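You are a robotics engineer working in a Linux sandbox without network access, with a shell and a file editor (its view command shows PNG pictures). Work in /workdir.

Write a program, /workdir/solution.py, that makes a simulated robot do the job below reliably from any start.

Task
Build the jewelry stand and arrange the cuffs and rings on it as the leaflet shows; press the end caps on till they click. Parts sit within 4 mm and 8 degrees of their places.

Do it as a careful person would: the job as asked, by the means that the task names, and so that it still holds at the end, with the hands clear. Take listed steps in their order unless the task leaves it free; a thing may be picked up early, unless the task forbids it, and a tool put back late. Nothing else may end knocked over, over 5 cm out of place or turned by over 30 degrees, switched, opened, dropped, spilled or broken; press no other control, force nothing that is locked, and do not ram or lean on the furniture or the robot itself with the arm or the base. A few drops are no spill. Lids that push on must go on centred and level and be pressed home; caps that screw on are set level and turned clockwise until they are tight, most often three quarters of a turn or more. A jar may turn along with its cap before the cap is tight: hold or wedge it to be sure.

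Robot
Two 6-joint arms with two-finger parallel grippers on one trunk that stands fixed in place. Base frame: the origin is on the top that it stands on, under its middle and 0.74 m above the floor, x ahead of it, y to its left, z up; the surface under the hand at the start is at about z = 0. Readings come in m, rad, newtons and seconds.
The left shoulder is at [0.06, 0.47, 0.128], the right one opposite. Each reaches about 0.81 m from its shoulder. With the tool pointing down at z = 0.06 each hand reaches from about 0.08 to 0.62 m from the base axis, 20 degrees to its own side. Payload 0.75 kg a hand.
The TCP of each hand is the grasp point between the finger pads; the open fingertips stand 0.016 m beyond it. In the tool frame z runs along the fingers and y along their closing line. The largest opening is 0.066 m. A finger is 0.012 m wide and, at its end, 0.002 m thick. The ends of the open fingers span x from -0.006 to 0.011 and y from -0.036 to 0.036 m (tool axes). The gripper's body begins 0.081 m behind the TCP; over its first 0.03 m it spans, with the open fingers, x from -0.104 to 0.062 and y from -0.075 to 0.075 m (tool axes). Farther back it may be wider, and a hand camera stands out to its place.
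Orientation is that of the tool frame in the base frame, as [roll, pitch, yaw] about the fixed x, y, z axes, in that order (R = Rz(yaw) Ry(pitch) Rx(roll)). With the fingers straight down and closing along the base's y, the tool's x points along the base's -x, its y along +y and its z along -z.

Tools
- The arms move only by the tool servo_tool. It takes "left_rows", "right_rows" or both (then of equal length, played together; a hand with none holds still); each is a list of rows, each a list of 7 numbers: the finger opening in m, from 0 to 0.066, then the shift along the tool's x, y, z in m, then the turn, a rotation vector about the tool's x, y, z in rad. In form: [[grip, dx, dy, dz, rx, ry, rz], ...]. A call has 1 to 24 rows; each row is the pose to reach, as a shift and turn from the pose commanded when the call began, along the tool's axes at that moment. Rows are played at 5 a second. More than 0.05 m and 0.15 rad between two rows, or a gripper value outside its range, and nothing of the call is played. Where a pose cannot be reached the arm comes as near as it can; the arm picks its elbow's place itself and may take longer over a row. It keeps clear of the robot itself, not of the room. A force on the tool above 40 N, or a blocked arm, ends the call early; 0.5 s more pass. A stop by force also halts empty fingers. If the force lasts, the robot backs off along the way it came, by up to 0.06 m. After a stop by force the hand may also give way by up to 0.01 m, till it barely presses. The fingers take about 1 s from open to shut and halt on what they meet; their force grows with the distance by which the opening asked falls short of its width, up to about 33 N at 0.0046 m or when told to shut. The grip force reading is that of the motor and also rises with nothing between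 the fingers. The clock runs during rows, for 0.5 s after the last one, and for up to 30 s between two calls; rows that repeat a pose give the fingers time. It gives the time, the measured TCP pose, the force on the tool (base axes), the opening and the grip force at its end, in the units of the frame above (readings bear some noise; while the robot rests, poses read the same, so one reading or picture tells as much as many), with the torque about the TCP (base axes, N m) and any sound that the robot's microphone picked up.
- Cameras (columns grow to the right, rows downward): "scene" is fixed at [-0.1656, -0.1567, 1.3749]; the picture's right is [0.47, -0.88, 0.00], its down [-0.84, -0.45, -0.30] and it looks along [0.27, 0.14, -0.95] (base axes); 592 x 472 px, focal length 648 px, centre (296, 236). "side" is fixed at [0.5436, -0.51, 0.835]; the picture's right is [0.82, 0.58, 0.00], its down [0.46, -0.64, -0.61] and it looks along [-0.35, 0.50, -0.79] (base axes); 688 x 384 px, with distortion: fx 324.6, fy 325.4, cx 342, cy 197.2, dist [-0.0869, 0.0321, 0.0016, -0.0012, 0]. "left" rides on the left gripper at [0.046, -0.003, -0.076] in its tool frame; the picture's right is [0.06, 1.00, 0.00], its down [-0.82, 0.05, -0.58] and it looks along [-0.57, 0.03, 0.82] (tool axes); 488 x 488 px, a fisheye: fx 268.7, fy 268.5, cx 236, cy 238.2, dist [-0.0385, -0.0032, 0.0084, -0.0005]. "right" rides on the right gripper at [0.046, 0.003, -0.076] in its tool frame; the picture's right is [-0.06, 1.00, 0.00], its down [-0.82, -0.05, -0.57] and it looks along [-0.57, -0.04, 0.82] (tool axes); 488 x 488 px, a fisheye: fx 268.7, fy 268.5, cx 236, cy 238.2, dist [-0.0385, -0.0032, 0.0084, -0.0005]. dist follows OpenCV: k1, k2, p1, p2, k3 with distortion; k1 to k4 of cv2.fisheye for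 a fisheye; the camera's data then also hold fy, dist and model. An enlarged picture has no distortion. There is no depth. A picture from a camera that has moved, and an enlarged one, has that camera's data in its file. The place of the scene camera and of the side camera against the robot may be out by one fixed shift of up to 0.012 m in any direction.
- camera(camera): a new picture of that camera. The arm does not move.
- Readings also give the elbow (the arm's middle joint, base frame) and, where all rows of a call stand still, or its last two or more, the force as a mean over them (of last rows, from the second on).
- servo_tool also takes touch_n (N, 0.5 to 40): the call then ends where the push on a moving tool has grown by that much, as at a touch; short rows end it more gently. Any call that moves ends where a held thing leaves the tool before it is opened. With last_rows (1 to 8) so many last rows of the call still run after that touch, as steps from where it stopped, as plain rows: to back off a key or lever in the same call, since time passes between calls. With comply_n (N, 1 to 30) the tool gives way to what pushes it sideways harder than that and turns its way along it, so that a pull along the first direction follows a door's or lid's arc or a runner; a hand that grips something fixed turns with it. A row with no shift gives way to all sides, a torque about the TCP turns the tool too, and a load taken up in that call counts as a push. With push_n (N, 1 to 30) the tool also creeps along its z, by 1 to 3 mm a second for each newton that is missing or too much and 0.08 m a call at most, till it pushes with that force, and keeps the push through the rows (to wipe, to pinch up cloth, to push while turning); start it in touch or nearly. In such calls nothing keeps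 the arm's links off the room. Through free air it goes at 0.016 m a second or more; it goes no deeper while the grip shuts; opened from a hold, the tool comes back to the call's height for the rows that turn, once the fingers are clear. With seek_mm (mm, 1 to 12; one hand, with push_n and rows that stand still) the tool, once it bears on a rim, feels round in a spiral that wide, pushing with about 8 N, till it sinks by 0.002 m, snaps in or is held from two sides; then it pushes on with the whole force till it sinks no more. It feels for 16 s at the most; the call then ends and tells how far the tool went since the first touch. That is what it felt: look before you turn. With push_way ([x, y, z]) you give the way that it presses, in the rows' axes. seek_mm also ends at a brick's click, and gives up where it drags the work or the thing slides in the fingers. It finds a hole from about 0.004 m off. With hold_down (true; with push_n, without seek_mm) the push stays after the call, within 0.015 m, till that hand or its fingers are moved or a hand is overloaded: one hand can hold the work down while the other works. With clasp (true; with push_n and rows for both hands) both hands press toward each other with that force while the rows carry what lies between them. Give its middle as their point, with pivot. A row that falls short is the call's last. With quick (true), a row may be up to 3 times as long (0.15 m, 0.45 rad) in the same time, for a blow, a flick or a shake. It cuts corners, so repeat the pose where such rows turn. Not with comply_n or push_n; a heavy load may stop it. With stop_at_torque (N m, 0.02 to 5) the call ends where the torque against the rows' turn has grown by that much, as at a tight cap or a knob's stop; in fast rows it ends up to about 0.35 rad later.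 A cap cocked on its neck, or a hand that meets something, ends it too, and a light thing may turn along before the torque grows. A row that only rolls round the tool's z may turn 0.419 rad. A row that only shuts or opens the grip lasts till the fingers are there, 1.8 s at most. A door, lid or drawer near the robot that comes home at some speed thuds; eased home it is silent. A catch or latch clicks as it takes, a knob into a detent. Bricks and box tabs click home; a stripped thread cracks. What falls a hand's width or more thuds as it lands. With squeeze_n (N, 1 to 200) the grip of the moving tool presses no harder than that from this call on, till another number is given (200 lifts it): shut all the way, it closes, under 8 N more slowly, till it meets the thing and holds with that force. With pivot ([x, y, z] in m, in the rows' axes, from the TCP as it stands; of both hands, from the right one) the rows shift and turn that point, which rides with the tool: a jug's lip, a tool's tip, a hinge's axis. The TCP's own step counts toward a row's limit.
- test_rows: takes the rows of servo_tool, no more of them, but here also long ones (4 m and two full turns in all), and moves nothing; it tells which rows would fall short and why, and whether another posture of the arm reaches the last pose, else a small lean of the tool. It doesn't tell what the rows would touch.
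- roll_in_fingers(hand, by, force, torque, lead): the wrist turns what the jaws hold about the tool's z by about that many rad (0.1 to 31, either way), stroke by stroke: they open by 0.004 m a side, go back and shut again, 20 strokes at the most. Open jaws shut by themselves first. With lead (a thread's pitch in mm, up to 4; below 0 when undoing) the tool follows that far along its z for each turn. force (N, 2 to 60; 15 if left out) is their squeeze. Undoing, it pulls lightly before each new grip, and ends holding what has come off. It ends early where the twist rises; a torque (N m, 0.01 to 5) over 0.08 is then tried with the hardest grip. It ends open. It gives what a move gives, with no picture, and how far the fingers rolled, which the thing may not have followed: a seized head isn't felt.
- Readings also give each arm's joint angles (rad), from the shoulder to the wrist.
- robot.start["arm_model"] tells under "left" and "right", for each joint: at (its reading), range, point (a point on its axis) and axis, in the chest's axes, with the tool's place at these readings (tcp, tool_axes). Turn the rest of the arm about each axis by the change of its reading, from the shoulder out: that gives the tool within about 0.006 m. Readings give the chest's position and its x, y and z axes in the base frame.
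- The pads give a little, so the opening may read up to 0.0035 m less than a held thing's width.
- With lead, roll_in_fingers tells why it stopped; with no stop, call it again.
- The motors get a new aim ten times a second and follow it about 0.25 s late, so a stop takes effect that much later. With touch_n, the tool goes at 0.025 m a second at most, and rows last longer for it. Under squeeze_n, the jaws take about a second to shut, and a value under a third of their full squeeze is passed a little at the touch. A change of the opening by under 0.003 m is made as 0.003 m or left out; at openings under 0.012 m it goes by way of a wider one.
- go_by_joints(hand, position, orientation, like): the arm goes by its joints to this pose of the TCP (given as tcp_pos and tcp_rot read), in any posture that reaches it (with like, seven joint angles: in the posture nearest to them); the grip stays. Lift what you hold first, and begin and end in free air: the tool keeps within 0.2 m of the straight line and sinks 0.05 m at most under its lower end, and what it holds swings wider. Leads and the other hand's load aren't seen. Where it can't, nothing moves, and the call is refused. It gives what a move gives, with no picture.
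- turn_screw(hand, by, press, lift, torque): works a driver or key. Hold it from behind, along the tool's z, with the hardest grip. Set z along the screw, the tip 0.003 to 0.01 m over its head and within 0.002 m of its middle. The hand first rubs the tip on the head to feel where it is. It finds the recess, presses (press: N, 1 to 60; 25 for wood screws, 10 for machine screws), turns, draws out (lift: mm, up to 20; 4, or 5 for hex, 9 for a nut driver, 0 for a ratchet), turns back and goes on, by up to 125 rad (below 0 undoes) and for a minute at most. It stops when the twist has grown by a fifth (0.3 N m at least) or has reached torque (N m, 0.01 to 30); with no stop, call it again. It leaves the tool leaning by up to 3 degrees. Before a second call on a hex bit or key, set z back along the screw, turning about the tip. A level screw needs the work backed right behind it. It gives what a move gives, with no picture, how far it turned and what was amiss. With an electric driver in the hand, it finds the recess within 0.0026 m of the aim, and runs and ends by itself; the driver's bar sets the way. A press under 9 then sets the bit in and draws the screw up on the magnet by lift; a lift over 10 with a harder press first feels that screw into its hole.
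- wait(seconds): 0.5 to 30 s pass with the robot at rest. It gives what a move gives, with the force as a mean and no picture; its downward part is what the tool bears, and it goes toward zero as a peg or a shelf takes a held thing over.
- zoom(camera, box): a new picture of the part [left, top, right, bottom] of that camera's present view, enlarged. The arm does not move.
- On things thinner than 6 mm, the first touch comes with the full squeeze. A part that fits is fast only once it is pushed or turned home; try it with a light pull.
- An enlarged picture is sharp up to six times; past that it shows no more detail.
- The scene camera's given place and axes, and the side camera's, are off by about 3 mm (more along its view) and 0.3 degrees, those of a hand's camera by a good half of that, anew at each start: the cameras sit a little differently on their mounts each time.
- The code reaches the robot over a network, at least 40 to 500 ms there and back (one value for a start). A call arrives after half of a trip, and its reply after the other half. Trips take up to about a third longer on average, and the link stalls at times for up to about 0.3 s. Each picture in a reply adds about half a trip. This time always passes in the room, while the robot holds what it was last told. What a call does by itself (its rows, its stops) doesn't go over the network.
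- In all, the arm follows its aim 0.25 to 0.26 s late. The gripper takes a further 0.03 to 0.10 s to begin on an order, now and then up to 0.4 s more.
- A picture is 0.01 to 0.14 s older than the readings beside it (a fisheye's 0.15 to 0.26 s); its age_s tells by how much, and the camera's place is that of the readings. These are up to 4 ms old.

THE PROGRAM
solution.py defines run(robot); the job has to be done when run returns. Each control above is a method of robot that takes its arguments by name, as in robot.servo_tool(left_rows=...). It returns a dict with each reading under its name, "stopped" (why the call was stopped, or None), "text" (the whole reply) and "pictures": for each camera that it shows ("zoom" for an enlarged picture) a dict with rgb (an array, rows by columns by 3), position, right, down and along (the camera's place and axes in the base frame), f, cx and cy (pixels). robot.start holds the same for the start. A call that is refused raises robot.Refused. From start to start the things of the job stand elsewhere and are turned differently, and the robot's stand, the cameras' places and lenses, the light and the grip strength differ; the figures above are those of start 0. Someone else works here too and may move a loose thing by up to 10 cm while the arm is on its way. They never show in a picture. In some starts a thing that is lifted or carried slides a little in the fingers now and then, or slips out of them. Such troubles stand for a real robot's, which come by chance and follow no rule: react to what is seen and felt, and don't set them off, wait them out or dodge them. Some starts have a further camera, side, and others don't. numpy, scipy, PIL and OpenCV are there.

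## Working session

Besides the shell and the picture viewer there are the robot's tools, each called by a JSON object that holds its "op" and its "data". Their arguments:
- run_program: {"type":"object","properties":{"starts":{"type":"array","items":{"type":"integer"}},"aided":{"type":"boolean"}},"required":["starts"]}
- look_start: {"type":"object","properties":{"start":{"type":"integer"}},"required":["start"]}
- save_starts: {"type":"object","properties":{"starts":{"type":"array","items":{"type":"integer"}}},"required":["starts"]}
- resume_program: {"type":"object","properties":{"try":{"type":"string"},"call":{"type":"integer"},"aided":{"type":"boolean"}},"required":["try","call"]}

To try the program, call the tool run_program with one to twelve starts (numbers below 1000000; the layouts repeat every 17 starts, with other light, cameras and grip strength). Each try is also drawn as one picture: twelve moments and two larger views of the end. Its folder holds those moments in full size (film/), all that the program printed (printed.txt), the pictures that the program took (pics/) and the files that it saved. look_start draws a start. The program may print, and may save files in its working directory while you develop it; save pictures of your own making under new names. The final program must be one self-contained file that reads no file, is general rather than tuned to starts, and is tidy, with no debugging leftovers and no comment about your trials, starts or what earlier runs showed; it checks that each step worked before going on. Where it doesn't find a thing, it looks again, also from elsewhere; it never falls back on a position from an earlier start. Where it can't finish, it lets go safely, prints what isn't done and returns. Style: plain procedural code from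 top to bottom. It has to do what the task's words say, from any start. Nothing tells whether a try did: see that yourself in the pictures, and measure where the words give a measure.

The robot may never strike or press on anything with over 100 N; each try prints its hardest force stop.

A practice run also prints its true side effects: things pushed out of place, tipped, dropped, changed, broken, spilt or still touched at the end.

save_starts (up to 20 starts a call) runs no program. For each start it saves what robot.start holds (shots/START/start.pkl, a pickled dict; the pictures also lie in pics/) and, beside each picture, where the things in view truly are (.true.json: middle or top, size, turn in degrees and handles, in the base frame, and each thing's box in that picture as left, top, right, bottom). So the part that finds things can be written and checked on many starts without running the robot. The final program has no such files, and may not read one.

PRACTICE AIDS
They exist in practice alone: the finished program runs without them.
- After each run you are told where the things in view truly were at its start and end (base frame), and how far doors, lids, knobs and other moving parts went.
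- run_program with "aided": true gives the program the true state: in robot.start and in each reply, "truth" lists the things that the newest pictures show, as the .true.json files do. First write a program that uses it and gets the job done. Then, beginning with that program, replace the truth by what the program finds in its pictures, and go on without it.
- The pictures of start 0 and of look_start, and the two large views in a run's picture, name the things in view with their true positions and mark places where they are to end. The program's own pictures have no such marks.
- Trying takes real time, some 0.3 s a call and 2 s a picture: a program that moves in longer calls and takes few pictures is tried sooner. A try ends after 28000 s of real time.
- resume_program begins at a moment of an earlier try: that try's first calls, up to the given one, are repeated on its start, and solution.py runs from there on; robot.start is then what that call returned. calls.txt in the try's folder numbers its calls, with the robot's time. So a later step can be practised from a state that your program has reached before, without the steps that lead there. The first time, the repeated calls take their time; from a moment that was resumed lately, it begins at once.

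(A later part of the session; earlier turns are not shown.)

```bash
cd /workdir; grep -av "stops so far" runs/030_start1054/log.txt | cut -c1-220 | sed -n 1,140p
```

```text
4 plate [381.2  58.9   0. ][0. 0. 0.] [0.4 0.1 0. ]
4 search 18 13s
4    found velvet bar [-14.9 245.4  25.3][28.  2. 89.] m0.50 err[0.1 0.4 0.3] tilt 28/0
4    found pink dish [-123.6  197.6   21.9][ 1. -0. -1.] m0.55 err[ 0.4  0.6 -0.1] tilt 1/0
4    found teal cuff [-203.8 -256.6   23.2][-12.  -0. 108.] m0.66 err[ 0.3  0.2 -0.9] tilt 12/13
4    found green ring [-201.4 -310.2    4.5][ 0.  0. -0.] m0.36 err[ 0.6 -0.2 -0.5] tilt 0/0
4    found red ring [  71.3 -369.1   13.5][-0. -0.  0.] m0.62 err[ 0.3 -0.1 -0.5] tilt 0/0
4    found walnut upright [ 58.  313.3  63.9][ 0. -0. 38.] m0.58 err[ 0.   0.3 -0.1] tilt 0/0
4    found walnut upright [-75.8 308.4  63.8][-0. -0. 58.] m0.55 err[ 0.2  0.4 -0.2] tilt 0/0
4    found walnut cone [  75.1 -234.9   47. ][-0.  0. -0.] m0.48 err[0.1 0.1 0. ] tilt 0/0
4    found walnut cone [  75.1 -179.9   47. ][-0.  0.  0.] m0.47 err[0.1 0.1 0. ] tilt 0/0
4    found gold cuff [ -18.3 -234.    28.1][ 0.  0. 10.] m0.55 err[ 0.7  0.  -0.9] tilt 0/0
4    found gold cap [-158.9  287.1   16. ][ -1.   0. 165.] m0.58 err[ 0.1  0.1 -0. ] tilt 1/0
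4    found gold cap [-211.5  180.4    7.3][ -1.   1. 136.] m0.45 err[ 0.5  1.4 -4.7] tilt 2/12
4    found gold ring [ -39.7 -349.1   13.5][ 0. -0.  0.] m0.62 err[ 0.3 -0.1 -0.5] tilt 0/0
4    found black cuff [ -59.3 -257.    28.1][-0.  0.  0.] m0.52 err[ 0.7  0.1 -0.9] tilt 0/0
4    found silver cuff [-105.2   -4.6   28.2][ 0. -0. 16.] m0.46 err[ 0.8  0.4 -0.8] tilt 0/0
4    found silver ring [-223.2  -49.7    4.5][-0.  0. -0.] m0.57 err[-0.2  0.3 -0.5] tilt 0/0
32     grip 66.0 -> 65.9 0.0
36     grip 40.0 -> 40.1 0.0
40     grip 18.0 -> 18.1 0.1
41 mount [ 45.8  -3.8 -77.8][-35.   0.  86.] 0.89
47     travel 28 l 6s q [-48.   3.  91.  -0.  81.  34.] miss [ 1.   5.8 -7.7 -1.6  3.5  2.1] 
49   look 30 l sup 0.86 len 0.58  corr [ 99.5   3.9 -54. ] [ 1.2 10.5 -3.1] rest [-0.2 -0.1 -1.  -0.7 -1.9 -1.3]
58     travel 32 l 10s q [ -61.   -9.  114.   11.   44. -130.] miss [-1.6 -1.6  2.5  4.2 -1.5 -6.9] 
60   look 34 l sup 0.88 len 0.75  corr [2.2 7.7 4.4] [ 0.5  1.5 -1.5] rest [-0.1 -0.4 -0.2 -0.9 -1.6 -1.6]
72     travel 36 l 12s q [-49. -10. 116.  -4.  45. 135.] miss [-1.  -3.   4.8  1.3  2.5 -4.4] 
74   look 38 l sup 0.88 len 0.58  corr [-5.6  2.3  1.1] [0.5 0.4 0.5] rest [-0.3 -0.4 -0.3  2.6 -0.8 -0.3]
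79     travel 39 l 5s q [-26. -26. 119.   2.  86. 106.] miss [ 2.4 -3.1  2.3 -2.4  2.4  3.4] 
80   look 41 l sup 0.76 len 0.77  corr [-5.9  1.8  1.6] [ 1.3 -0.5  0.4] rest [-0.4  0.2 -0.2  3.2 -1.6 -1.8]
89     travel 43 l 9s q [  0. -23.  94.   0. 110.   0.] miss [ 1.3  2.2 -1.7  1.7  1.5  0.3] 
91     grip 66.0 -> 65.9 0.1
94     grip 40.0 -> 40.1 0.0
98     grip 18.0 -> 18.1 0.1
100 mount [ 46.4   3.6 -75.3][-35.  -0.  94.] 0.91
107     travel 54 r 8s q [59.  2. 98.  0. 59. -0.] miss [ 1.8  0.4  1.5 -1.1  3.1 -1.3] 
109   look 56 r sup 0.87 len 0.55  corr [ 30.1 -20.5 -30.7] [-11.7   9.    2.1] rest [ 0.3 -0.1 -0.1 -0.8  0.  -0.1]
117     travel 58 r 9s q [  55.    6.   97.    3.   40. -124.] miss [ 0.7  1.2 -1.7 -1.2 -1.3  4.7] 
119   look 60 r sup 0.86 len 0.61  corr [-3.1 -5.4 -3.3] [ 0.3 -0.8  0.9] rest [ 0.2  0.2 -0.4  1.2  1.3  1.3]
131     travel 62 r 12s q [ 73.   7.  96.  -9.  41. 135.] miss [ 1.1  2.8 -5.2  4.4  1.4 -5.8] 
132   look 64 r sup 0.84 len 0.79  corr [-2.7  0.7 -1.8] [-0.2  0.5 -1.1] rest [ 0.1 -0.1  0.3  1.3 -0.3  0.9]
140     travel 66 r 8s q [ 61. -42. 136.  -4.  64.  10.] miss [-3.4 -4.1  1.  -2.7  1.9  2.1] 
142   look 68 r sup 0.78 len 0.49  corr [-1.6  2.1  1. ] [-0.2  0.5  2.2] rest [-0.1 -0.3 -0.3  0.4 -0.8 -0.4]
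147     travel 69 r 5s q [  0. -23.  94.   0. 110.   0.] miss [ 1.9  0.7  1.2 -1.7  0.1  1.9] 
147 PLAN 69 walnut upright left cost 2.1 direct w36 tilts 30 30 0.5s
156     travel 71 l 9s q [-30.   0. 108.  34.  67. 102.] miss [ 1.6  0.3  1.4 -1.9 -0.4  4.2] 
158   look 73 l sup 0.76 len 0.34  corr [-0.4  7.6  4.2] [ 0.8 -1.3 -0.5] rest [-1.   0.7 -0.  -0.6 -5.1 -2.3]
158   flip 73 walnut upright top 0.58 False
158   sight 73 walnut upright 0.65/0.61 0.66/0.61 0.62/0.49 moved [ 0.1  0.3  0.1  0.1  0.  -0.8] [ 58.1 313.6  64. ][ 0. -0. 38.] err[0.1 0.6 0. ] tilt 0/0
160       glide 74 z138.1 miss [-1.1 -0.2 -1.3 -0.1  0.3  1.8] F [-0.6  0.4 -0.3] sag [-0.5 -0.2 -2.3 -1.  -2.1  2.7] band [0.9 1.  0.9 0.9 0.9 0.7]
162   look 76 l sup 0.75 len 0.33  corr [0.6 3.2 1.4] [-0.   0.3  0.2] rest [-1.1  0.6 -0.4 -0.9 -6.6 -2.8]
162   flip 76 walnut upright top 0.52 False
162   sight 76 walnut upright 0.59/0.55 0.61/0.58 0.59/0.55 0.61/0.58 0.55/0.53 moved [-0.9  0.2  0.1  0.2  0.2  0.1] [ 57.2 313.8  64.2][ 0. -0. 38.] err[-0.8  0.8  0.2] tilt 1/0
165       glide 77 z101.9 miss [-0.3 -0.8 -0.2  0.7  2.6 -1.1] F [-1.3  0.1 -0.1] sag [ 0.2 -0.6 -1.7 -0.3 -3.1  2.1] band [1.  1.  0.9 1.1 1.1 0.8]
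166       glide 78 z98.9 miss [ 0.3 -0.8  0.3 -2.1  0.5 -4.7] F [-0.1 -0.7 -0.8] sag [ 0.1 -0.4 -1.3  0.8 -2.4 -0. ] band [1.  1.  1.  1.4 1.  1.1]
169     grip 0.0 -> 35.2 31.0
171       glide 80 z160.9 miss [ 0.1 -1.  -0.1 -2.9 -0.2 -4.7] F [ 0.6  0.1 -0.2] err[0.  0.4 0.8] tilt 0/1
185     travel 83 l 13s q [ -48.   40.   50.  -18.   73. -132.] miss [ 0.3  4.9 -1.6  3.5  2.5  0.5] 
186   look 85 l sup 0.83 len 0.40  corr [-6.3 -1.4 -5. ] [-1.8 -0.1  3.8] rest [ 0.2  0.4 -0.6  1.4 -1.4  2.7]
186   inhand 85 0.56 0.63 0.62 0.34 0.67 slid [-0.8  0.1  3.9  0.   2.4  0. ] err[-0.1 -0.4 -0.7] tilt 2/2
186   aim  goal [0. 0. 0.] err[-0.1 -0.4 -0.7] tilt 2/2
188       glide 86 z128.1 miss [ 0.1  0.6 -1.4  1.1  2.8  2.8] F [ 0.9 -2.2  0.2] sag [-0.3 -2.  -2.5 -0.2 -2.4  0.3] band [1.  0.9 0.9 1.4 1.1 1.1]
190   look 88 l sup 0.85 len 0.44  corr [-0.2 -0.   0.3] [-0.1  0.1 -0.2] rest [ 0.3  0.3 -0.4  1.4 -1.3  2.3]
190   aim  goal [0. 0. 0.] err[ 0.1 -0.4 -0.1] tilt 0/0
192       glide 89 z124.5 miss [ 1.2 -0.5  0.3 -5.7 -4.1 -0.6] F [ 2.6 -2.9 -0.5] sag [-0.8 -2.  -2.8  0.7 -0.1 -1.4] band [1.  0.9 0.9 1.2 0.8 0.9]
194       glide 90 z122.0 miss [ 0.7 -0.1  0.9 -0.6 -2.2  1.5] F [ 0.4 -0.1 -1. ] err[ 0.5  0.2 -0.2] tilt 0/0
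195       glide 91 z119.5 miss [ 0.7  0.   1.  -0.4 -1.5  1.5] F [-1.1  1.2 -1.4] err[ 0.5 -0.6 -0.6] tilt 0/0
197       glide 92 z117.0 miss [ 0.2  0.   2.8  1.6 -0.8 -1.9] F [-1.3  2.4 -1.2] err[ 1.  -0.6 -0.4] tilt 0/0
198       glide 93 z111.1 miss [ 0.3 -0.2  1.2  0.1 -1.8  0.8] F [-1.1  2.  -0.8] err[0.1 0.1 0.2] tilt 0/0
200       glide 94 z108.6 miss [ 0.4  0.   1.3  0.3 -1.9  1.2] F [ 1.2 -0.8  0.2] err[ 0.3  0.3 -0.2] tilt 0/0
201       glide 95 z106.1 miss [ 0.7 -0.6  3.6 -2.8 -2.7  3.8] F [ 0.7 -1.9  2.5] err[ 0.6 -0.3 -0.3] tilt 0/0
201   lower 95 -0.4 of 13 [ 35.6 -86.3  70.7][  0.  -0. -90.] err[ 0.6 -0.3 -0.3] tilt 0/0
203     grip 45.0 -> 44.8 0.1
206       glide 97 z156.0 miss [-0.2  0.5 -1.4  7.   2.7  2.2] F [-2.   1.7 -1.5] 
207   look 99 l sup 0.85 len 0.52  corr [-0.2 -0.2 -0.3] [ 0.2 -0.5 -0.3] rest [ 0.1  0.7 -0.4  1.4 -0.6  2.2]
207   flip 99 walnut upright seated 0.47 False
207   sight 99 walnut upright 0.76/0.69 0.79/0.74 0.67/0.66 moved [ 0.7 -0.  -0.   0.1 -0.1 -0.1] [ 36.3 -86.4  71. ][  0.  -0. -90.] err[ 0.3 -0.4 -0. ] tilt 0/0
207 PUT walnut upright seated [ 36.3 -86.4  71. ][  0.  -0. -90.]
207 PLAN 99 walnut upright left cost 0.8 direct w36 tilts 0 0 0.3s
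215     travel 101 l 8s q [-23. -14. 118.   3.  80. -79.] miss [-2.2 -0.9 -4.1  1.9  6.9 -0.1] 
217   look 103 l sup 0.88 len 0.46  corr [-0.1  1.   2.9] [ 0.1  1.2 -0.3] rest [-0.  -0.4 -0.2  0.2 -0.7 -2.4]
217   flip 103 walnut upright top 0.39 False
217   sight 103 walnut upright 0.62/0.57 0.63/0.57 0.50/0.43 moved [ 0.1 -0.2 -0.1  0.   0.2  0.7] [-75.7 308.2  63.8][ 0. -0. 59.] err[ 0.3  0.2 -0.2] tilt 0/0
219       glide 104 z139.1 miss [ 0.6 -0.9  1.3  0.4 -5.3  3.7] F [0.3 0.3 0.8] sag [ 1.4 -1.2 -0.3 -0.8 -2.5  1.6] band [1.2 1.  0.9 1.4 0.8 0.5]
221   look 106 l sup 0.90 len 0.43  corr [ 0.  -0.3  1. ] [0.3 0.  0.3] rest [-0.2 -0.5 -0.3  0.  -0.3 -2.8]
221   flip 106 walnut upright top 0.36 False
221   sight 106 walnut upright 0.63/0.58 0.63/0.58 0.48/0.43 moved [-0.1  0.  -0.1 -0.   0.  -0. ] [-75.9 308.2  63.7][ 0. -0. 59.] err[ 0.1  0.2 -0.3] tilt 0/0
223       glide 107 z139.1 miss [-0.6 -0.3 -0.4 -0.7  6.1 -2.4] F [-0.4  0.5 -0.7] sag [ 1.2 -2.1  0.1  0.3 -3.9  0.3] band [1.2 0.9 1.  1.2 0.7 0.4]
226       glide 108 z84.1 miss [ 0.8  0.   0.7  1.  -3.6  3. ] F [ 0.3 -0.2 -0.7] sag [ 1.4 -1.8  0.7 -0.7 -3.7  2. ] band [1.2 0.9 1.  1.1 0.7 0.4]
227       glide 109 z81.1 miss [-0.6  0.2  0.7 -0.7 -3.7 -0.6] F [-1.5  1.1  0.2] sag [ 1.7  0.2 -0.4 -1.  -3.3  2.2] band [1.2 1.1 0.9 1.2 0.6 0.5]
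229       glide 110 z81.1 miss [ 0.   0.3  0.1 -2.  -2.9 -2.5] F [ 1.6 -1.5 -1.3] sag [ 1.2  1.1 -1.3 -0.7 -2.1  0.6] band [1.1 1.1 1.  1.1 0.8 0.4]
230     grip 0.0 -> 35.0 31.3
234       glide 112 z161.1 miss [ 0.2 -0.3  0.8 -1.8 -1.3  0.7] F [ 0.   0.6 -0.4] err[ 0.3 -0.2 -0.5] tilt 0/0
242     travel 114 l 9s q [-43.  28.  69.   3.  87.  49.] miss [ 0.6  5.4  1.4  1.3 -2.9 -0.8] 
244   look 116 l sup 0.86 len 0.48  corr [-0.3 -5.6 -2.2] [ 0.  -0.4 -0.4] rest [-0.2 -0.1 -0.   0.   4.4  2. ]
244   inhand 116 0.55 0.55 0.42 0.28 0.56 slid [-0.5  0.1  0.7  0.   0.9  0. ] err[ 0.5 -0.6 -1.5] tilt 1/0
244   aim  goal [0. 0. 0.] err[ 0.5 -0.6 -1.5] tilt 1/0
246       glide 117 z107.2 miss [ 0.6  0.4  0.2  2.8 -0.1  3.1] F [-1.1  0.3 -0.4] sag [ 0.8 -1.4 -0.6 -1.9 -2.4  2. ] band [1.1 1.1 1.  1.3 0.9 0.7]
248   look 119 l sup 0.82 len 0.43  corr [ 0.7 -0.1  0.1] [-0.1 -0.2 -0. ] rest [-0.2  0.1 -0.1 -0.6  3.8  1.6]
248   aim  goal [0. 0. 0.] err[ 0.7 -0.3 -0.7] tilt 0/1
250       glide 120 z105.7 miss [ 1.  -0.7  1.2 -3.9 -2.8 -0.1] F [-0.2 -0.3 -0.8] sag [ 0.5 -1.4  0.9 -1.5 -2.1  1.6] band [1.1 1.1 1.1 1.3 0.9 0.7]
252       glide 121 z105.7 miss [-0.7  0.9 -0.6  4.4  3.8 -1.8] F [-0.8  0.2 -0.8] sag [ 0.5 -1.7  0.6 -1.8 -3.6  1. ] band [1.2 1.1 1.1 1.2 0.8 0.7]
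253       glide 122 z105.7 miss [ 1.3 -0.2  0.9 -2.  -4.9 -0.1] F [ 0.1  0.5 -0.2] sag [ 0.2 -1.6  1.5 -2.4 -2.9  0.8] band [1.2 1.1 1.1 1.3 0.7 0.7]
255       glide 123 z105.7 miss [-2.  -0.9 -0.8  0.4  6.3  0.4] F [-1.5  0.9  0.2] sag [ 1.1 -1.9  1.1 -1.  -3.9  1.6] band [1.1 1.1 1.  1.  0.5 0.7]
256       glide 124 z105.7 miss [-0.4 -0.8  0.6  0.1 -0.9 -2. ] F [ 0.  -0.7 -0.3] sag [ 1.8 -2.   1.9 -1.3 -4.4  1.6] band [1.2 1.1 1.  0.9 0.6 0.7]
258       glide 125 z105.7 miss [0.9 0.6 0.7 0.2 0.2 3. ] F [-0.6  0.3 -0.4] sag [ 1.1 -2.2  3.  -1.3 -5.5  1.9] band [1.1 1.1 1.1 0.9 0.9 0.7]
259       glide 126 z105.7 miss [ 0.1  0.2 -0.5 -1.8  0.2  1.3] F [-1.4  1.4 -1. ] sag [ 0.8 -1.9  2.1 -0.7 -4.4  1.9] band [1.1 1.1 1.  0.9 0.7 0.7]
261       glide 127 z102.7 miss [-0.7  0.7 -1.4  3.5  5.9  0.7] F [-2.8  2.1 -0.9] err[-0.1 -1.  -0.9] tilt 0/1
262       glide 128 z100.2 miss [ 0.3  0.4 -0.4  2.3 -1.2 -1.3] F [-0.2  1.   0.2] err[ 0.1 -0.3 -1.3] tilt 0/1
264       glide 129 z97.7 miss [-0.3  0.2 -1.3  0.4 -0.1 -0.6] F [-0.9  0.9 -2.5] err[ 0.5 -0.6 -0.8] tilt 0/1
266       glide 130 z95.2 miss [-0.5  0.2 -1.  -1.6 -2.1 -0.3] F [-0.6  1.4 -3.3] err[ 0.3 -0.5 -1. ] tilt 0/1
267       glide 131 z90.2 miss [-0.3 -0.4 -1.1 -1.3  1.9  0.4] F [-0.4  1.2 -2.2] err[ 0.3 -1.1 -1.1] tilt 0/1
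269       glide 132 z87.7 miss [ 0.5  0.2  0.3 -0.6 -5.4 -1.6] F [ 0.2 -1.3  1. ] err[ 0.4 -0.5 -1.2] tilt 0/1
270       glide 133 z85.2 miss [ 0.3 -0.3  2.9 -3.6 -4.1  0.5] F [ 0.9 -1.7  5.7] err[ 0.  -0.  -1.2] tilt 0/1
270   lower 133 -1.1 of 13 [35.  86.  69.8][  0.  -0. -90.] err[ 0.  -0.  -1.2] tilt 0/1
272     grip 45.0 -> 44.8 0.0
275       glide 135 z156.3 miss [ 1.2 -1.  -0.1 -2.2 -5.1 -2.7] F [ 2.8 -1.8  0.8] 
276   look 137 l sup 0.86 len 0.60  corr [-0.1 -1.7 -0.7] [ 1.  -0.2 -0.1] rest [-0.2 -0.1 -0.1 -0.4  4.1  1.8]
276   flip 137 walnut upright seated 0.50 False
276   sight 137 walnut upright 0.74/0.70 0.76/0.72 0.63/0.55 moved [ 0.6 -0.8 -0.5  0.1  0.2  0.2] [35.6 85.1 70.5][  0.  -0. -90.] err[ 0.6 -0.9 -0.5] tilt 0/0
276 PUT walnut upright seated [35.6 85.1 70.5][  0.  -0. -90.]
276 PLAN 137 velvet bar left cost 1.3 direct w32 tilts 9 10 0.9s
282     travel 138 l 6s q [-34.   8. 109.  12.  71.  55.] miss [ 3.5  2.8 -0.   0.4 -0.   0.5] 
284   look 140 l sup 0.91 len 0.34  corr [-0.3 -0.8  0.6] [0.3 0.6 0.1] rest [-0.4 -0.6 -0.1  0.2  1.2 -0.2]
284   sight 140 velvet bar 0.68/0.51 0.67/0.49 0.62/0.54 0.73/0.68 0.73/0.68 0.73/0.67 0.73/0.68 0.73/0.69 0.68/0.51 moved [ -0.2  -0.3  -0.6   1.7 -33.6   1.1] [-15.2 245.1  24.7][-5. -0. 90.] err[-0.2  0.1 -0.3] tilt 5
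289       glide 141 z62.5 miss [-1.3 -0.2 -0.2 -1.8  3.4 -0.6] F [-0.6  0.1 -0.9] sag [ 0.1 -2.1  1.4  1.2 -4.2  0.5] band [1.1 1.1 1.  1.6 0.7 0.9]
290       glide 142 z62.5 miss [-0.2 -0.3  0.9 -3.1 -1.9  3.2] F [ 1.2 -0.6  0.1] sag [ 0.5 -1.2  1.5  1.5 -4.8  1.7] band [1.1 1.1 1.  1.6 0.6 0.7]
292   look 144 l sup 0.90 len 0.32  corr [-1.1 -8.3 -2.4] [-1.  -0.1 -0.3] rest [ 0.7 -0.6  0.1  1.3  6.9  2. ]
292   sight 144 velvet bar 0.76/0.71 0.77/0.70 0.75/0.57 0.77/0.70 0.77/0.70 0.77/0.70 0.77/0.69 0.77/0.70 0.77/0.70 moved [ 0.4 -0.3  0.3  0.3  0.   0.4] [-14.7 244.8  25. ][-5. -1. 90.] err[ 0.3 -0.2 -0. ] tilt 5/0
295 SETBACK 145 the left arm was stopped: stopped in row 3 (left hand): the force on the tool passed its limit at 63 N (the readings are from after the stop); the commanded pose is now the measured one
298     grip 49.7 -> 49.8 0.1
305     grip 74.9 -> 65.9 0.1
313     travel 153 l 8s q [  0. -23.  94.   0. 110.   0.] miss [-2.8  3.4 -2.7  1.7  4.2 -0.6] resync
313 search 168 0s
313 PLAN 168 velvet bar left cost 1.8 direct w32 tilts 11 10 1.0s
332     travel 169 l 18s q [ -25.    0.  119.   -5.   56. -108.] miss [ 1.3 -1.7  6.1 -2.9 -3.8  3. ] 
333   look 171 l sup 0.82 len 0.44  corr [-2.2  4.7  4. ] [ 0.1 -0.7  0.9] rest [ 0.4  0.  -0.8  1.8 -3.9 -3.4]
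333   sight 171 velvet bar 0.72/0.60 0.75/0.74 0.63/0.58 0.76/0.74 0.76/0.74 0.76/0.74 0.76/0.74 0.75/0.73 0.76/0.74 moved [  0.    0.4  -1.   -0.6 -20.2  -0.7] [-14.7 245.2  24. ][-25.   0.  90.] err[ 0.3  0.2 -1. ] til
337       glide 172 z60.7 miss [ 1.2  0.5  1.8 -0.3 -3.7 -0.8] F [1.2 0.4 0.6] sag [-0.6  0.4 -0.2  1.  -0.9 -2.9] band [1.2 1.1 0.9 1.7 0.7 1.1]
339       glide 173 z60.7 miss [-1.1 -0.5 -0.6  3.   1.4 -4.3] F [ 0.5  0.2 -0.4] sag [ 0.7  0.3 -0.7 -0.2 -1.3 -2.3] band [1.1 1.1 0.9 1.6 0.7 1. ]
```

```bash
cd /workdir; grep -av "stops so far" runs/030_start1060/log.txt | cut -c1-230 | awk '/PLAN 284/{f=1} f{print; n++} n>60{exit}'; echo ......; grep -av "stops so far" runs/030_start1060/log.txt | cut -c1-230 | awk '/PLAN 1838/{f=1} f{print; n++} n>45{exit}'
```

```text
460 PLAN 284 gold cap left cost 2.3 direct w42 tilts 11 10 0.3s
467     travel 286 r 7s q [  0. -23.  94.   0. 110.   0.] miss [ 0.5 -2.2 -3.3 -1.7  2.4 -0.4] 
474     travel 288 l 7s q [-64.   8. 114.   1.  70.   1.] miss [-1.1 -1.  -0.3 -2.   1.5  2. ] 
475   look 290 l sup 0.77 len 0.35  corr [-2.5  3.6  0. ] [-0.7 -1.4 -1. ] rest [ 0.1  0.6  0.4  1.5 -2.6 -0.1]
475   flip 290 gold cap top 0.34 False
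475   sight 290 gold cap 0.77/0.71 0.57/0.47 0.77/0.71 0.77/0.71 0.42/0.40 moved [ 0.1  0.3 -0.4 -0.1 -0.  -0.6] [-179.8  230.9   15.5][  0.  -1. 116.] err[ 0.2  0.9 -0.5] tilt 1/0
477       glide 291 z43.1 miss [ 0.  -0.9  0.6 -1.7 -1.6  6.1] F [-1.   0.3 -0.6] sag [-0.4 -2.5 -1.4 -1.2 -1.5  0.7] band [1.  1.2 1.1 1.4 1.  1.3]
478   look 293 l sup 0.75 len 0.32  corr [-3.1 -0.3 -1.6] [-0.1 -0.3 -0.7] rest [ 0.3  0.7  1.   3.6 -1.9  1.3]
478   flip 293 gold cap top 0.42 False
478   sight 293 gold cap 0.73/0.67 0.52/0.41 0.75/0.69 0.74/0.69 0.43/0.38 moved [-0.2  0.5  0.7  0.2 -0.   0. ] [-180.   231.4   16.3][  0.  -1. 116.] err[0.  1.4 0.3] tilt 1/0
480       glide 294 z43.8 miss [ 0.1 -0.4  0.5 -3.7 -1.6  2.2] F [-0.1  0.4  0.1] sag [-0.5 -1.7 -1.6 -0.9 -0.7  1.3] band [1.  1.2 1.1 1.4 0.9 1.4]
481       glide 295 z29.3 miss [ 0.3  0.6 -0.6 -0.6 -0.7 -3.2] F [-0.3  0.2 -1.3] sag [-0.8 -1.7 -2.6 -1.4  0.5  0.1] band [1.  1.2 1.  1.4 0.8 1.3]
482       glide 296 z26.3 miss [-0.3  0.7 -0.4  4.1  1.5  2.8] F [-0.4  0.  -1.1] sag [-0.8 -2.2 -2.7 -1.3 -0.4  1. ] band [1.  1.1 1.  1.4 0.9 1.3]
484     grip 0.0 -> 41.3 27.3
486       glide 298 z65.5 miss [ 0.7 -1.1  0.5 -0.3 -1.  -1.1] F [ 1.1 -0.4 -0.2] err[-0.2  1.1  0.4] tilt 1/0
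495     travel 300 l 9s q [ -48.   36.   49.   -6.   89. -137.] miss [ 0.6 -2.1 -3.7 -2.3 10.   2.8] 
496   look 302 l sup 0.85 len 0.58  corr [ 3.   3.9 -0.3] [0.8 0.5 0.9] rest [-0.6  0.2 -0.  -2.5 -3.4  0.3]
496   inhand 302 0.78 0.76 0.84 0.84 0.79 slid [ 0.3  0.  -0.2 -0.  -0.5  0. ] err[ 0.1  0.  -0. ] tilt 0/1
496   aim 0.58 goal [0.1 0.4 0. ] err[ 0.1  0.  -0. ] tilt 0/1
498       glide 303 z147.4 miss [-0.4 -0.6 -3.6  4.2  4.4 -1.9] F [-1.2  0.7 -2. ] sag [-0.7 -3.8 -1.3 -0.4 -3.8 -0.3] band [1.  1.  1.  1.4 0.9 1.2]
499       glide 304 z147.4 miss [ 0.7  0.2 -2.2  4.   1.4 -1.5] F [-1.1  1.  -2.6] sag [-0.9 -5.6 -0.4 -0.9 -4.3 -1. ] band [1.  1.1 1.  1.3 0.9 1.2]
500       glide 305 z147.4 miss [ 1.4 -0.9 -1.8 -2.4 -2.2 -0.7] F [ 2.8 -3.2 -0.7] sag [-1.2 -7.3  0.2 -0.8 -2.3 -1.8] band [1.1 1.2 1.1 1.3 0.6 1.3]
502       glide 306 z147.4 miss [ 0.  -0.1  1.3 -2.5 -3.2 -2.6] F [ 1.7 -0.4 -0.4] sag [-1.2 -6.2 -0.3 -0.9 -1.6 -2.8] band [1.  1.2 1.  1.3 0.8 1.4]
503   look 308 l sup 0.87 len 0.59  corr [ 0.4  0.9 -1.1] [-0.   0.2 -0.1] rest [-0.7  0.2 -0.1 -2.3 -3.5  1.2]
503   aim 0.68 goal [0.1 0.4 0. ] err[-0.8  0.2  0.4] tilt 0/0
504       glide 309 z145.9 miss [-0.5  0.1 -0.7  2.4  3.4 -0.8] F [-1.5  0.7 -0.9] sag [-1.1 -6.8  0.1 -0.6 -2.8 -2.8] band [1.  1.1 1.  1.3 1.  1.4]
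505       glide 310 z142.7 miss [ 0.4 -0.6  0.5 -2.1 -2.   2.5] F [ 0.5  0.5 -0.1] err[-0.7  0.1  0.8] tilt 0/0
506       glide 311 z140.2 miss [ 0.8 -0.8  2.  -3.2 -3.1  2.7] F [ 2.9 -3.   1.7] err[-0.3  0.9  0.9] tilt 0/0
508       glide 312 z137.7 miss [  1.   -1.3   4.3 -10.6  -7.5  -1.2] F [ 2.8 -3.   4.6] err[-0.   0.3  0.6] tilt 1/0
508   lower 312 8.6 of 9 [ 36.   85.3 132.6][  0.  -1. -94.] err[-0.   0.3  0.6] tilt 1/0
509       glide 313 z148.4 miss [-0.5  0.7  2.3  2.  -0.4  2.7] F [-2.2  2.8 -1.2] err[-0.3  0.1  0.3] tilt 0/1
510       glide 314 z145.9 miss [-0.9  0.4 -0.6  2.5  4.5  3.1] F [-2.6  2.7 -1.8] sag [-1.  -6.7 -0.7 -0.2 -3.7 -1.5] band [1.1 1.1 1.  1.2 1.1 1.5]
511       glide 315 z145.9 miss [ 0.9 -0.7  1.8 -3.5 -6.2 -4. ] F [ 0.7 -0.3 -1.3] sag [-0.9 -6.7  1.2 -0.7 -3.5 -2.9] band [1.1 1.1 0.9 1.1 1.1 1.4]
512       glide 316 z145.9 miss [ 0.1  0.5  1.5  2.  -1.5  0. ] F [-0.4  0.9 -1.5] sag [-0.9 -6.4  2.7 -1.6 -5.3 -2.6] band [1.1 1.1 1.  1.3 1.  1.3]
514       glide 317 z144.9 miss [-0.6 -0.3 -1.3  0.2  1.7  1.7] F [-2.3  3.  -2.5] sag [-0.6 -6.4  1.1 -1.3 -4.1 -1.9] band [1.1 1.1 0.9 1.2 0.8 1.4]
515       glide 318 z142.4 miss [ 0.6 -0.6  1.4 -5.1 -2.   2.5] F [-0.9  0.2 -1. ] err[-0.5  1.   0.5] tilt 0/0
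516       glide 319 z139.9 miss [ 0.7 -1.7  1.9 -5.4 -4.9  1.1] F [ 1.8 -2.3 -0.2] err[-0.3  0.   0.5] tilt 0/0
518       glide 320 z137.4 miss [  0.9  -1.2   4.4 -12.7  -8.2   2. ] F [ 2.2 -1.5  3.4] err[-0.2  0.4  0.4] tilt 1/0
518   lower 320 8.4 of 9 [ 35.8  85.4 132.4][  1.  -1. -94.] err[-0.2  0.4  0.4] tilt 1/0
519       glide 321 z148.4 miss [-0.3  0.5  1.1  2.  -0.5 -0.3] F [-0.8  1.6 -0.4] err[-0.1 -0.1  0.1] tilt 0/1
520       glide 322 z145.9 miss [ 0.4 -0.8  1.4 -5.4 -5.   0.8] F [ 2.5 -2.1  0.1] sag [-0.4 -5.5  0.9 -1.3 -2.2 -1.7] band [1.1 1.2 0.9 1.2 0.5 1.4]
521       glide 323 z145.9 miss [-0.6  0.3  0.   2.2  1.4 -0.4] F [-2.2  2.  -1.6] sag [-0.2 -5.3  0.8 -1.5 -3.1 -1.5] band [1.1 1.2 0.9 1.2 0.4 1.4]
522       glide 324 z145.9 miss [-0.6  0.3  0.1  2.2  1.4 -2.4] F [-2.4  1.9 -0.7] sag [-0.  -5.3  0.9 -1.6 -4.3 -2. ] band [1.1 1.2 0.9 1.2 0.8 1.4]
524       glide 325 z145.9 miss [ 0.4 -0.9  0.6 -3.2 -3.2 -1.5] F [ 0.7 -0.7 -1.2] sag [ 0.2 -5.5  1.8 -1.6 -3.5 -2.5] band [1.1 1.2 0.9 1.2 0.7 1.4]
525       glide 326 z145.9 miss [ 0.2 -0.3  0.4 -0.1 -2.4  2.3] F [ 0.4 -0.4 -0.2] sag [ 0.4 -5.4  2.2 -2.4 -3.2 -1.4] band [1.1 1.2 0.9 1.2 0.7 1.4]
526       glide 327 z143.8 miss [ 0.1 -0.   1.  -0.1 -2.5  0.4] F [-0.6  1.7 -0.4] sag [ 0.6 -5.   2.6 -3.  -3.4 -1.1] band [1.2 1.2 0.9 1.4 0.8 1.4]
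527       glide 328 z141.3 miss [ 0.5 -0.9  0.8 -4.9  0.1  2.2] F [ 0.9 -1.8  0.7] err[0.1 0.8 0.8] tilt 0/0
529       glide 329 z138.8 miss [-1.1 -0.1  3.3 -3.1 -2.1 -1.4] F [-3.9  2.5 -0.5] err[-0.5  0.6  0.7] tilt 0/0
530       glide 330 z136.3 miss [ -0.   -1.1   5.7 -12.3  -4.4   1.3] F [ 0.9 -1.7  2.8] err[-0.4  0.6  0.6] tilt 1/0
530   lower 330 8.6 of 9 [ 35.6  85.6 132.6][  0.  -1. -94.] err[-0.4  0.6  0.6] tilt 1/0
532       glide 331 z170.4 miss [-1.2  0.6 -2.   6.6  6.1 -2.7] F [-2.9  2.5 -2.2] err[-1.2  0.  -0.1] tilt 1/1
533   look 333 l sup 0.85 len 0.60  corr [ 2.9  2.3 -0.1] [-0.4 -0.6 -0.3] rest [-0.4  0.8 -0.1 -4.3 -4.7  1. ]
533   inhand 333 0.77 0.75 0.81 0.79 0.81 slid [ 0.1  0.  -0.4  0.  -0.1  0. ] err[-0.8  0.5  0.7] tilt 0/1
533   aim 0.61 goal [0.1 0.4 0. ] err[-0.8  0.5  0.7] tilt 0/1
535       glide 334 z147.0 miss [ 0.9  0.2 -0.7 -0.1 -2.   1.5] F [ 0.1 -0.1  0.2] sag [ 0.3 -5.2  2.2 -3.5 -2.3 -1.1] band [1.2 1.2 0.9 1.5 0.6 1.4]
536   look 336 l sup 0.86 len 0.59  corr [1.5 0.9 0.7] [ 0.5  0.1 -0.2] rest [-0.9  0.6  0.  -4.7 -4.4  0.1]
536   aim 0.74 goal [0.1 0.4 0. ] err[-0.4  0.5  0.5] tilt 0/1
537       glide 337 z145.5 miss [ 0.7 -1.  -0.5 -1.6 -1.6  0.7] F [ 2.7 -2.4  0.2] sag [ 0.4 -6.5  3.8 -3.6 -1.7 -0.8] band [1.1 1.2 1.  1.5 0.4 1.4]
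538       glide 338 z145.5 miss [-0.4 -0.  -0.4 -1.5 -1.6  0.8] F [ 1.  -0.7 -1. ] sag [ 0.6 -5.2  1.1 -3.7  0.5 -0.6] band [1.2 1.2 0.9 1.5 1.2 1.4]
540       glide 339 z142.6 miss [-0.8  0.7  0.8  0.1  5.1 -0.4] F [ 0.7 -1.4 -0.6] err[-0.7  1.   1.4] tilt 0/1
541       glide 340 z140.1 miss [-0.5 -1.8  2.5 -9.7 -3.1 -2.6] F [ 1.6 -1.1  3.3] err[-0.4  0.4  0.7] tilt 1/0
......
2463 PLAN 1838 gold cap left cost 2.4 direct w42 tilts 10 10 0.6s
2476     travel 1840 l 13s q [-71.  33.  74.   2.  65.   0.] miss [-1.3 14.1 -0.8  3.4 -5.6 -0.2] 
2477   look 1842 l sup 0.79 len 0.51  corr [-4.2 -4.6 -0.3] [-0.5  0.6  0.2] rest [-0.3 -0.5 -0.7  3.8  4.3  0.2]
2477   flip 1842 gold cap top 0.41 False
2477   sight 1842 gold cap 0.85/0.83 0.86/0.83 0.46/0.46 moved [ 0.   0.   0.1 -0.1 -0.   0.3] [-137.1   12.1   16. ][ -0.   0. 111.] err[-0.1  0.1  0. ] tilt 0/0
2479       glide 1843 z44.7 miss [ 0.6  0.   1.4  3.4 -1.5 -3.4] F [-0.6  1.4  0.3] sag [ -1.6  -3.7 -14.2  -9.5  11.8   3. ] band [1.  1.1 1.5 0.4 2.  1.5]
2480   look 1845 l sup 0.79 len 0.39  corr [-0.4 -0.9  0. ] [-0.8  1.4 -0.2] rest [-0.5 -0.4 -0.8  3.5  4.5  0.2]
2480   flip 1845 gold cap top 0.45 False
2480   sight 1845 gold cap 0.87/0.84 0.87/0.84 0.47/0.44 moved [-0.1 -0.1  0.1 -0.   0.  -0. ] [-137.2   12.    16.1][ -0.   0. 111.] err[-0.2  0.   0.1] tilt 0/0
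2481       glide 1846 z44.8 miss [-0.2  0.5 -0.   2.3  2.8 -0.1] F [-0.6  3.6  0.4] sag [ -1.9  -3.7 -14.   -8.7  10.6   2.4] band [1.  1.1 1.5 0.4 1.9 1.5]
2483       glide 1847 z30.4 miss [ 0.8 -0.4 -3.9  3.5 -0.   3.9] F [ 0.  -0.7 -0.9] sag [ -2.1  -7.  -13.   -9.5  11.7   4. ] band [1.  0.9 1.5 0.4 1.8 1.4]
2484       glide 1848 z27.4 miss [ 1.1 -0.9 -0.7 -0.6 -3.7 -0.6] F [-0.1  0.  -0.1] sag [ -2.1  -8.3 -11.5 -10.8  12.3   4.2] band [1.  1.  1.6 1.3 1.8 1.4]
2485       glide 1849 z27.4 miss [-0.1  1.5 -1.4  4.7  2.4  0.6] F [0.1 1.5 0. ] sag [ -2.5  -8.4 -12.9 -10.5  11.9   3.9] band [1.  1.  1.5 1.3 1.7 1.4]
2486       glide 1850 z27.4 miss [  0.8  -3.2   2.3 -14.3  -1.2   0.4] F [-0.3 -0.7 -0.1] sag [ -2.8  -8.2 -11.   -8.9  14.7   3.2] band [1.1 1.  1.5 1.4 1.6 1.5]
2488       glide 1851 z27.4 miss [ 0.1  1.2 -0.6  4.7  2.4  2.6] F [-1.4  0.9  0.2] sag [ -3.2  -8.3 -11.3  -8.7  13.3   3.6] band [1.1 1.  1.5 1.4 1.4 1.4]
2489       glide 1852 z27.4 miss [ 1.7 -2.2  2.1 -7.3 -6.   1.5] F [ 0.  -1.2  0. ] sag [ -3.3  -8.5  -8.8 -10.1  14.    4.5] band [1.1 1.  1.3 1.4 1.4 1.5]
2490       glide 1853 z27.4 miss [-0.   1.3 -1.2  4.7  2.3 -1.4] F [-1.1  0.9  0.7] sag [-3.7 -8.8 -9.7 -9.7 13.3  3.5] band [1.1 1.  1.3 1.3 1.3 1.4]
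2492       glide 1854 z27.4 miss [ 0.9 -0.1  0.2 -0.7 -3.7 -2.6] F [-0.3 -0.1  0.3] sag [ -3.9  -8.7  -9.6 -10.8  13.9   2.8] band [1.2 1.  1.3 1.1 1.2 1.4]
2493     grip 0.0 -> 41.3 27.9
2495       glide 1856 z67.0 miss [-0.3 -0.8 -1.7  0.3  1.7  2.4] F [ 1.5 -2.6  0.4] err[-0.3 -0.1 -0.1] tilt 0/0
2500     travel 1857 l 5s q [-48.  38.  45.  -6.  90.  43.] miss [  0.3 -12.    7.6   1.7   5.2   2.9] 
2501   look 1859 l sup 0.74 len 0.63  corr [-2.1 -2.6 -1.9] [-0.  -0.3 -1.4] rest [-0.4 -0.   0.5  2.4  2.9  1.9]
2501   inhand 1859 0.80 0.80 0.80 0.80 0.79 slid [-0.2  0.   0.4  0.   0.5 -0. ] err[-0.4  0.8  0.8] tilt 1/1
2501   aim 0.76 goal [ 0.1 -1.5  0. ] err[-0.4  0.8  0.8] tilt 1/1
2503       glide 1860 z149.7 miss [-0.5  0.2 -0.8 -0.9  0.4 -1.4] F [ 0.5  0.  -0.4] sag [ -4.   -3.5 -15.1 -11.   13.9   1.1] band [1.2 1.1 1.2 1.  1.  1.4]
2504   look 1862 l sup 0.77 len 0.59  corr [-1.1 -1.2  0.3] [ 0.4 -0.   0.2] rest [-0.8 -0.1  0.2  2.9  3.3  1.2]
2504   aim 0.78 goal [ 0.1 -1.5  0. ] err[-0.9 -0.2  1. ] tilt 0/1
2506       glide 1863 z148.2 miss [-0.2  0.1 -0.1  1.6 -2.1 -1.6] F [-0.5  0.1 -0.8] sag [ -3.7  -3.  -15.9 -11.9  14.3   0.8] band [1.2 1.1 1.1 1.1 1.  1.4]
2507       glide 1864 z145.7 miss [-0.5  0.4 -1.4  1.7  2.9  0.8] F [-0.2  0.3 -1.1] err[-0.7  0.3  1.5] tilt 0/1
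2508       glide 1865 z143.2 miss [ 0.6 -1.  -0.1 -3.4 -3.9  0.1] F [ 2.6 -2.5 -0.6] err[-0.5 -0.2  1.4] tilt 0/0
2509       glide 1866 z140.7 miss [-0.  -0.2 -3.  -2.3  0.1  3.7] F [ 2.5 -3.3  0.4] err[-1.2  0.6  0.9] tilt 0/1
2511       glide 1867 z138.2 miss [ 0.1  0.3 -0.5  1.8  1.9  1.3] F [-0.1  1.8 -0.1] err[-0.2  0.1  0.9] tilt 0/1
2512       glide 1868 z135.7 miss [ 0.6 -1.1  1.1 -7.4 -3.9 -0.4] F [ 3.  -4.4  4.1] err[-0.6  0.6  1. ] tilt 0/1
2513       glide 1869 z133.2 miss [ 0.5 -0.4  3.6 -9.5 -8.8  0.6] F [ 2.1 -1.5  5.2] err[-0.6  0.3  1.1] tilt 1/1
2513   lower 1869 1.1 of 9 [ 35.4  84.3 125.1][-1.  1. 90.] err[-0.6  0.3  1.1] tilt 1/1
2515     grip 51.3 -> 51.2 0.0
2516       glide 1871 z165.0 miss [-1.2  0.8 -2.4  1.   2.1  1.2] F [-2.4  2.1 -0.6] 
2518   look 1873 l sup 0.80 len 0.58  corr [-0.5  1.  -0.3] [-0.2  0.4 -0.3] rest [-0.7 -0.4  0.3  3.2  2.1  1.3]
2518   flip 1873 gold cap seated 0.53 False
2518   sight 1873 gold cap 0.82/0.81 0.85/0.84 0.50/0.48 moved [ 0.2 -0.   0.5  0.4 -0.   0.2] [ 35.6  84.3 124.5][-1.  0. 90.] err[-0.4  0.3  0.5] tilt 1/0
2518 PUT gold cap seated [ 35.6  84.3 124.5][-1.  0. 90.]
2518 PRESS 1873
2522     travel 1874 l 5s q [-51.  31.  57.   1.  78.   0.] miss [-4.8  3.2 -2.9  1.9 -4.  -0.7] 
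2523   look 1876 l sup 0.80 len 0.46  corr [-1.2 -2.7 -1.1] [0.2 0.9 0.6] rest [-0.9 -1.4 -0.3  1.8  3.   1.3]
2525       glide 1877 z156.0 miss [-0.1  1.6 -0.9  1.7  1.2  1.5] F [-0.9  2.  -0.9] sag [ -2.5  -2.8 -18.  -12.6  16.8   1. ] band [1.1 1.1 1.  1.1 0.5 1.4]
2526       glide 1878 z156.0 miss [ 0.3 -1.3  0.7 -4.4 -2.5  0.3] F [ 2.  -2.5  0.7] sag [ -2.2  -3.2 -16.9 -12.4  17.7   1.5] band [1.1 1.  0.9 1.1 0.8 1.4]
```

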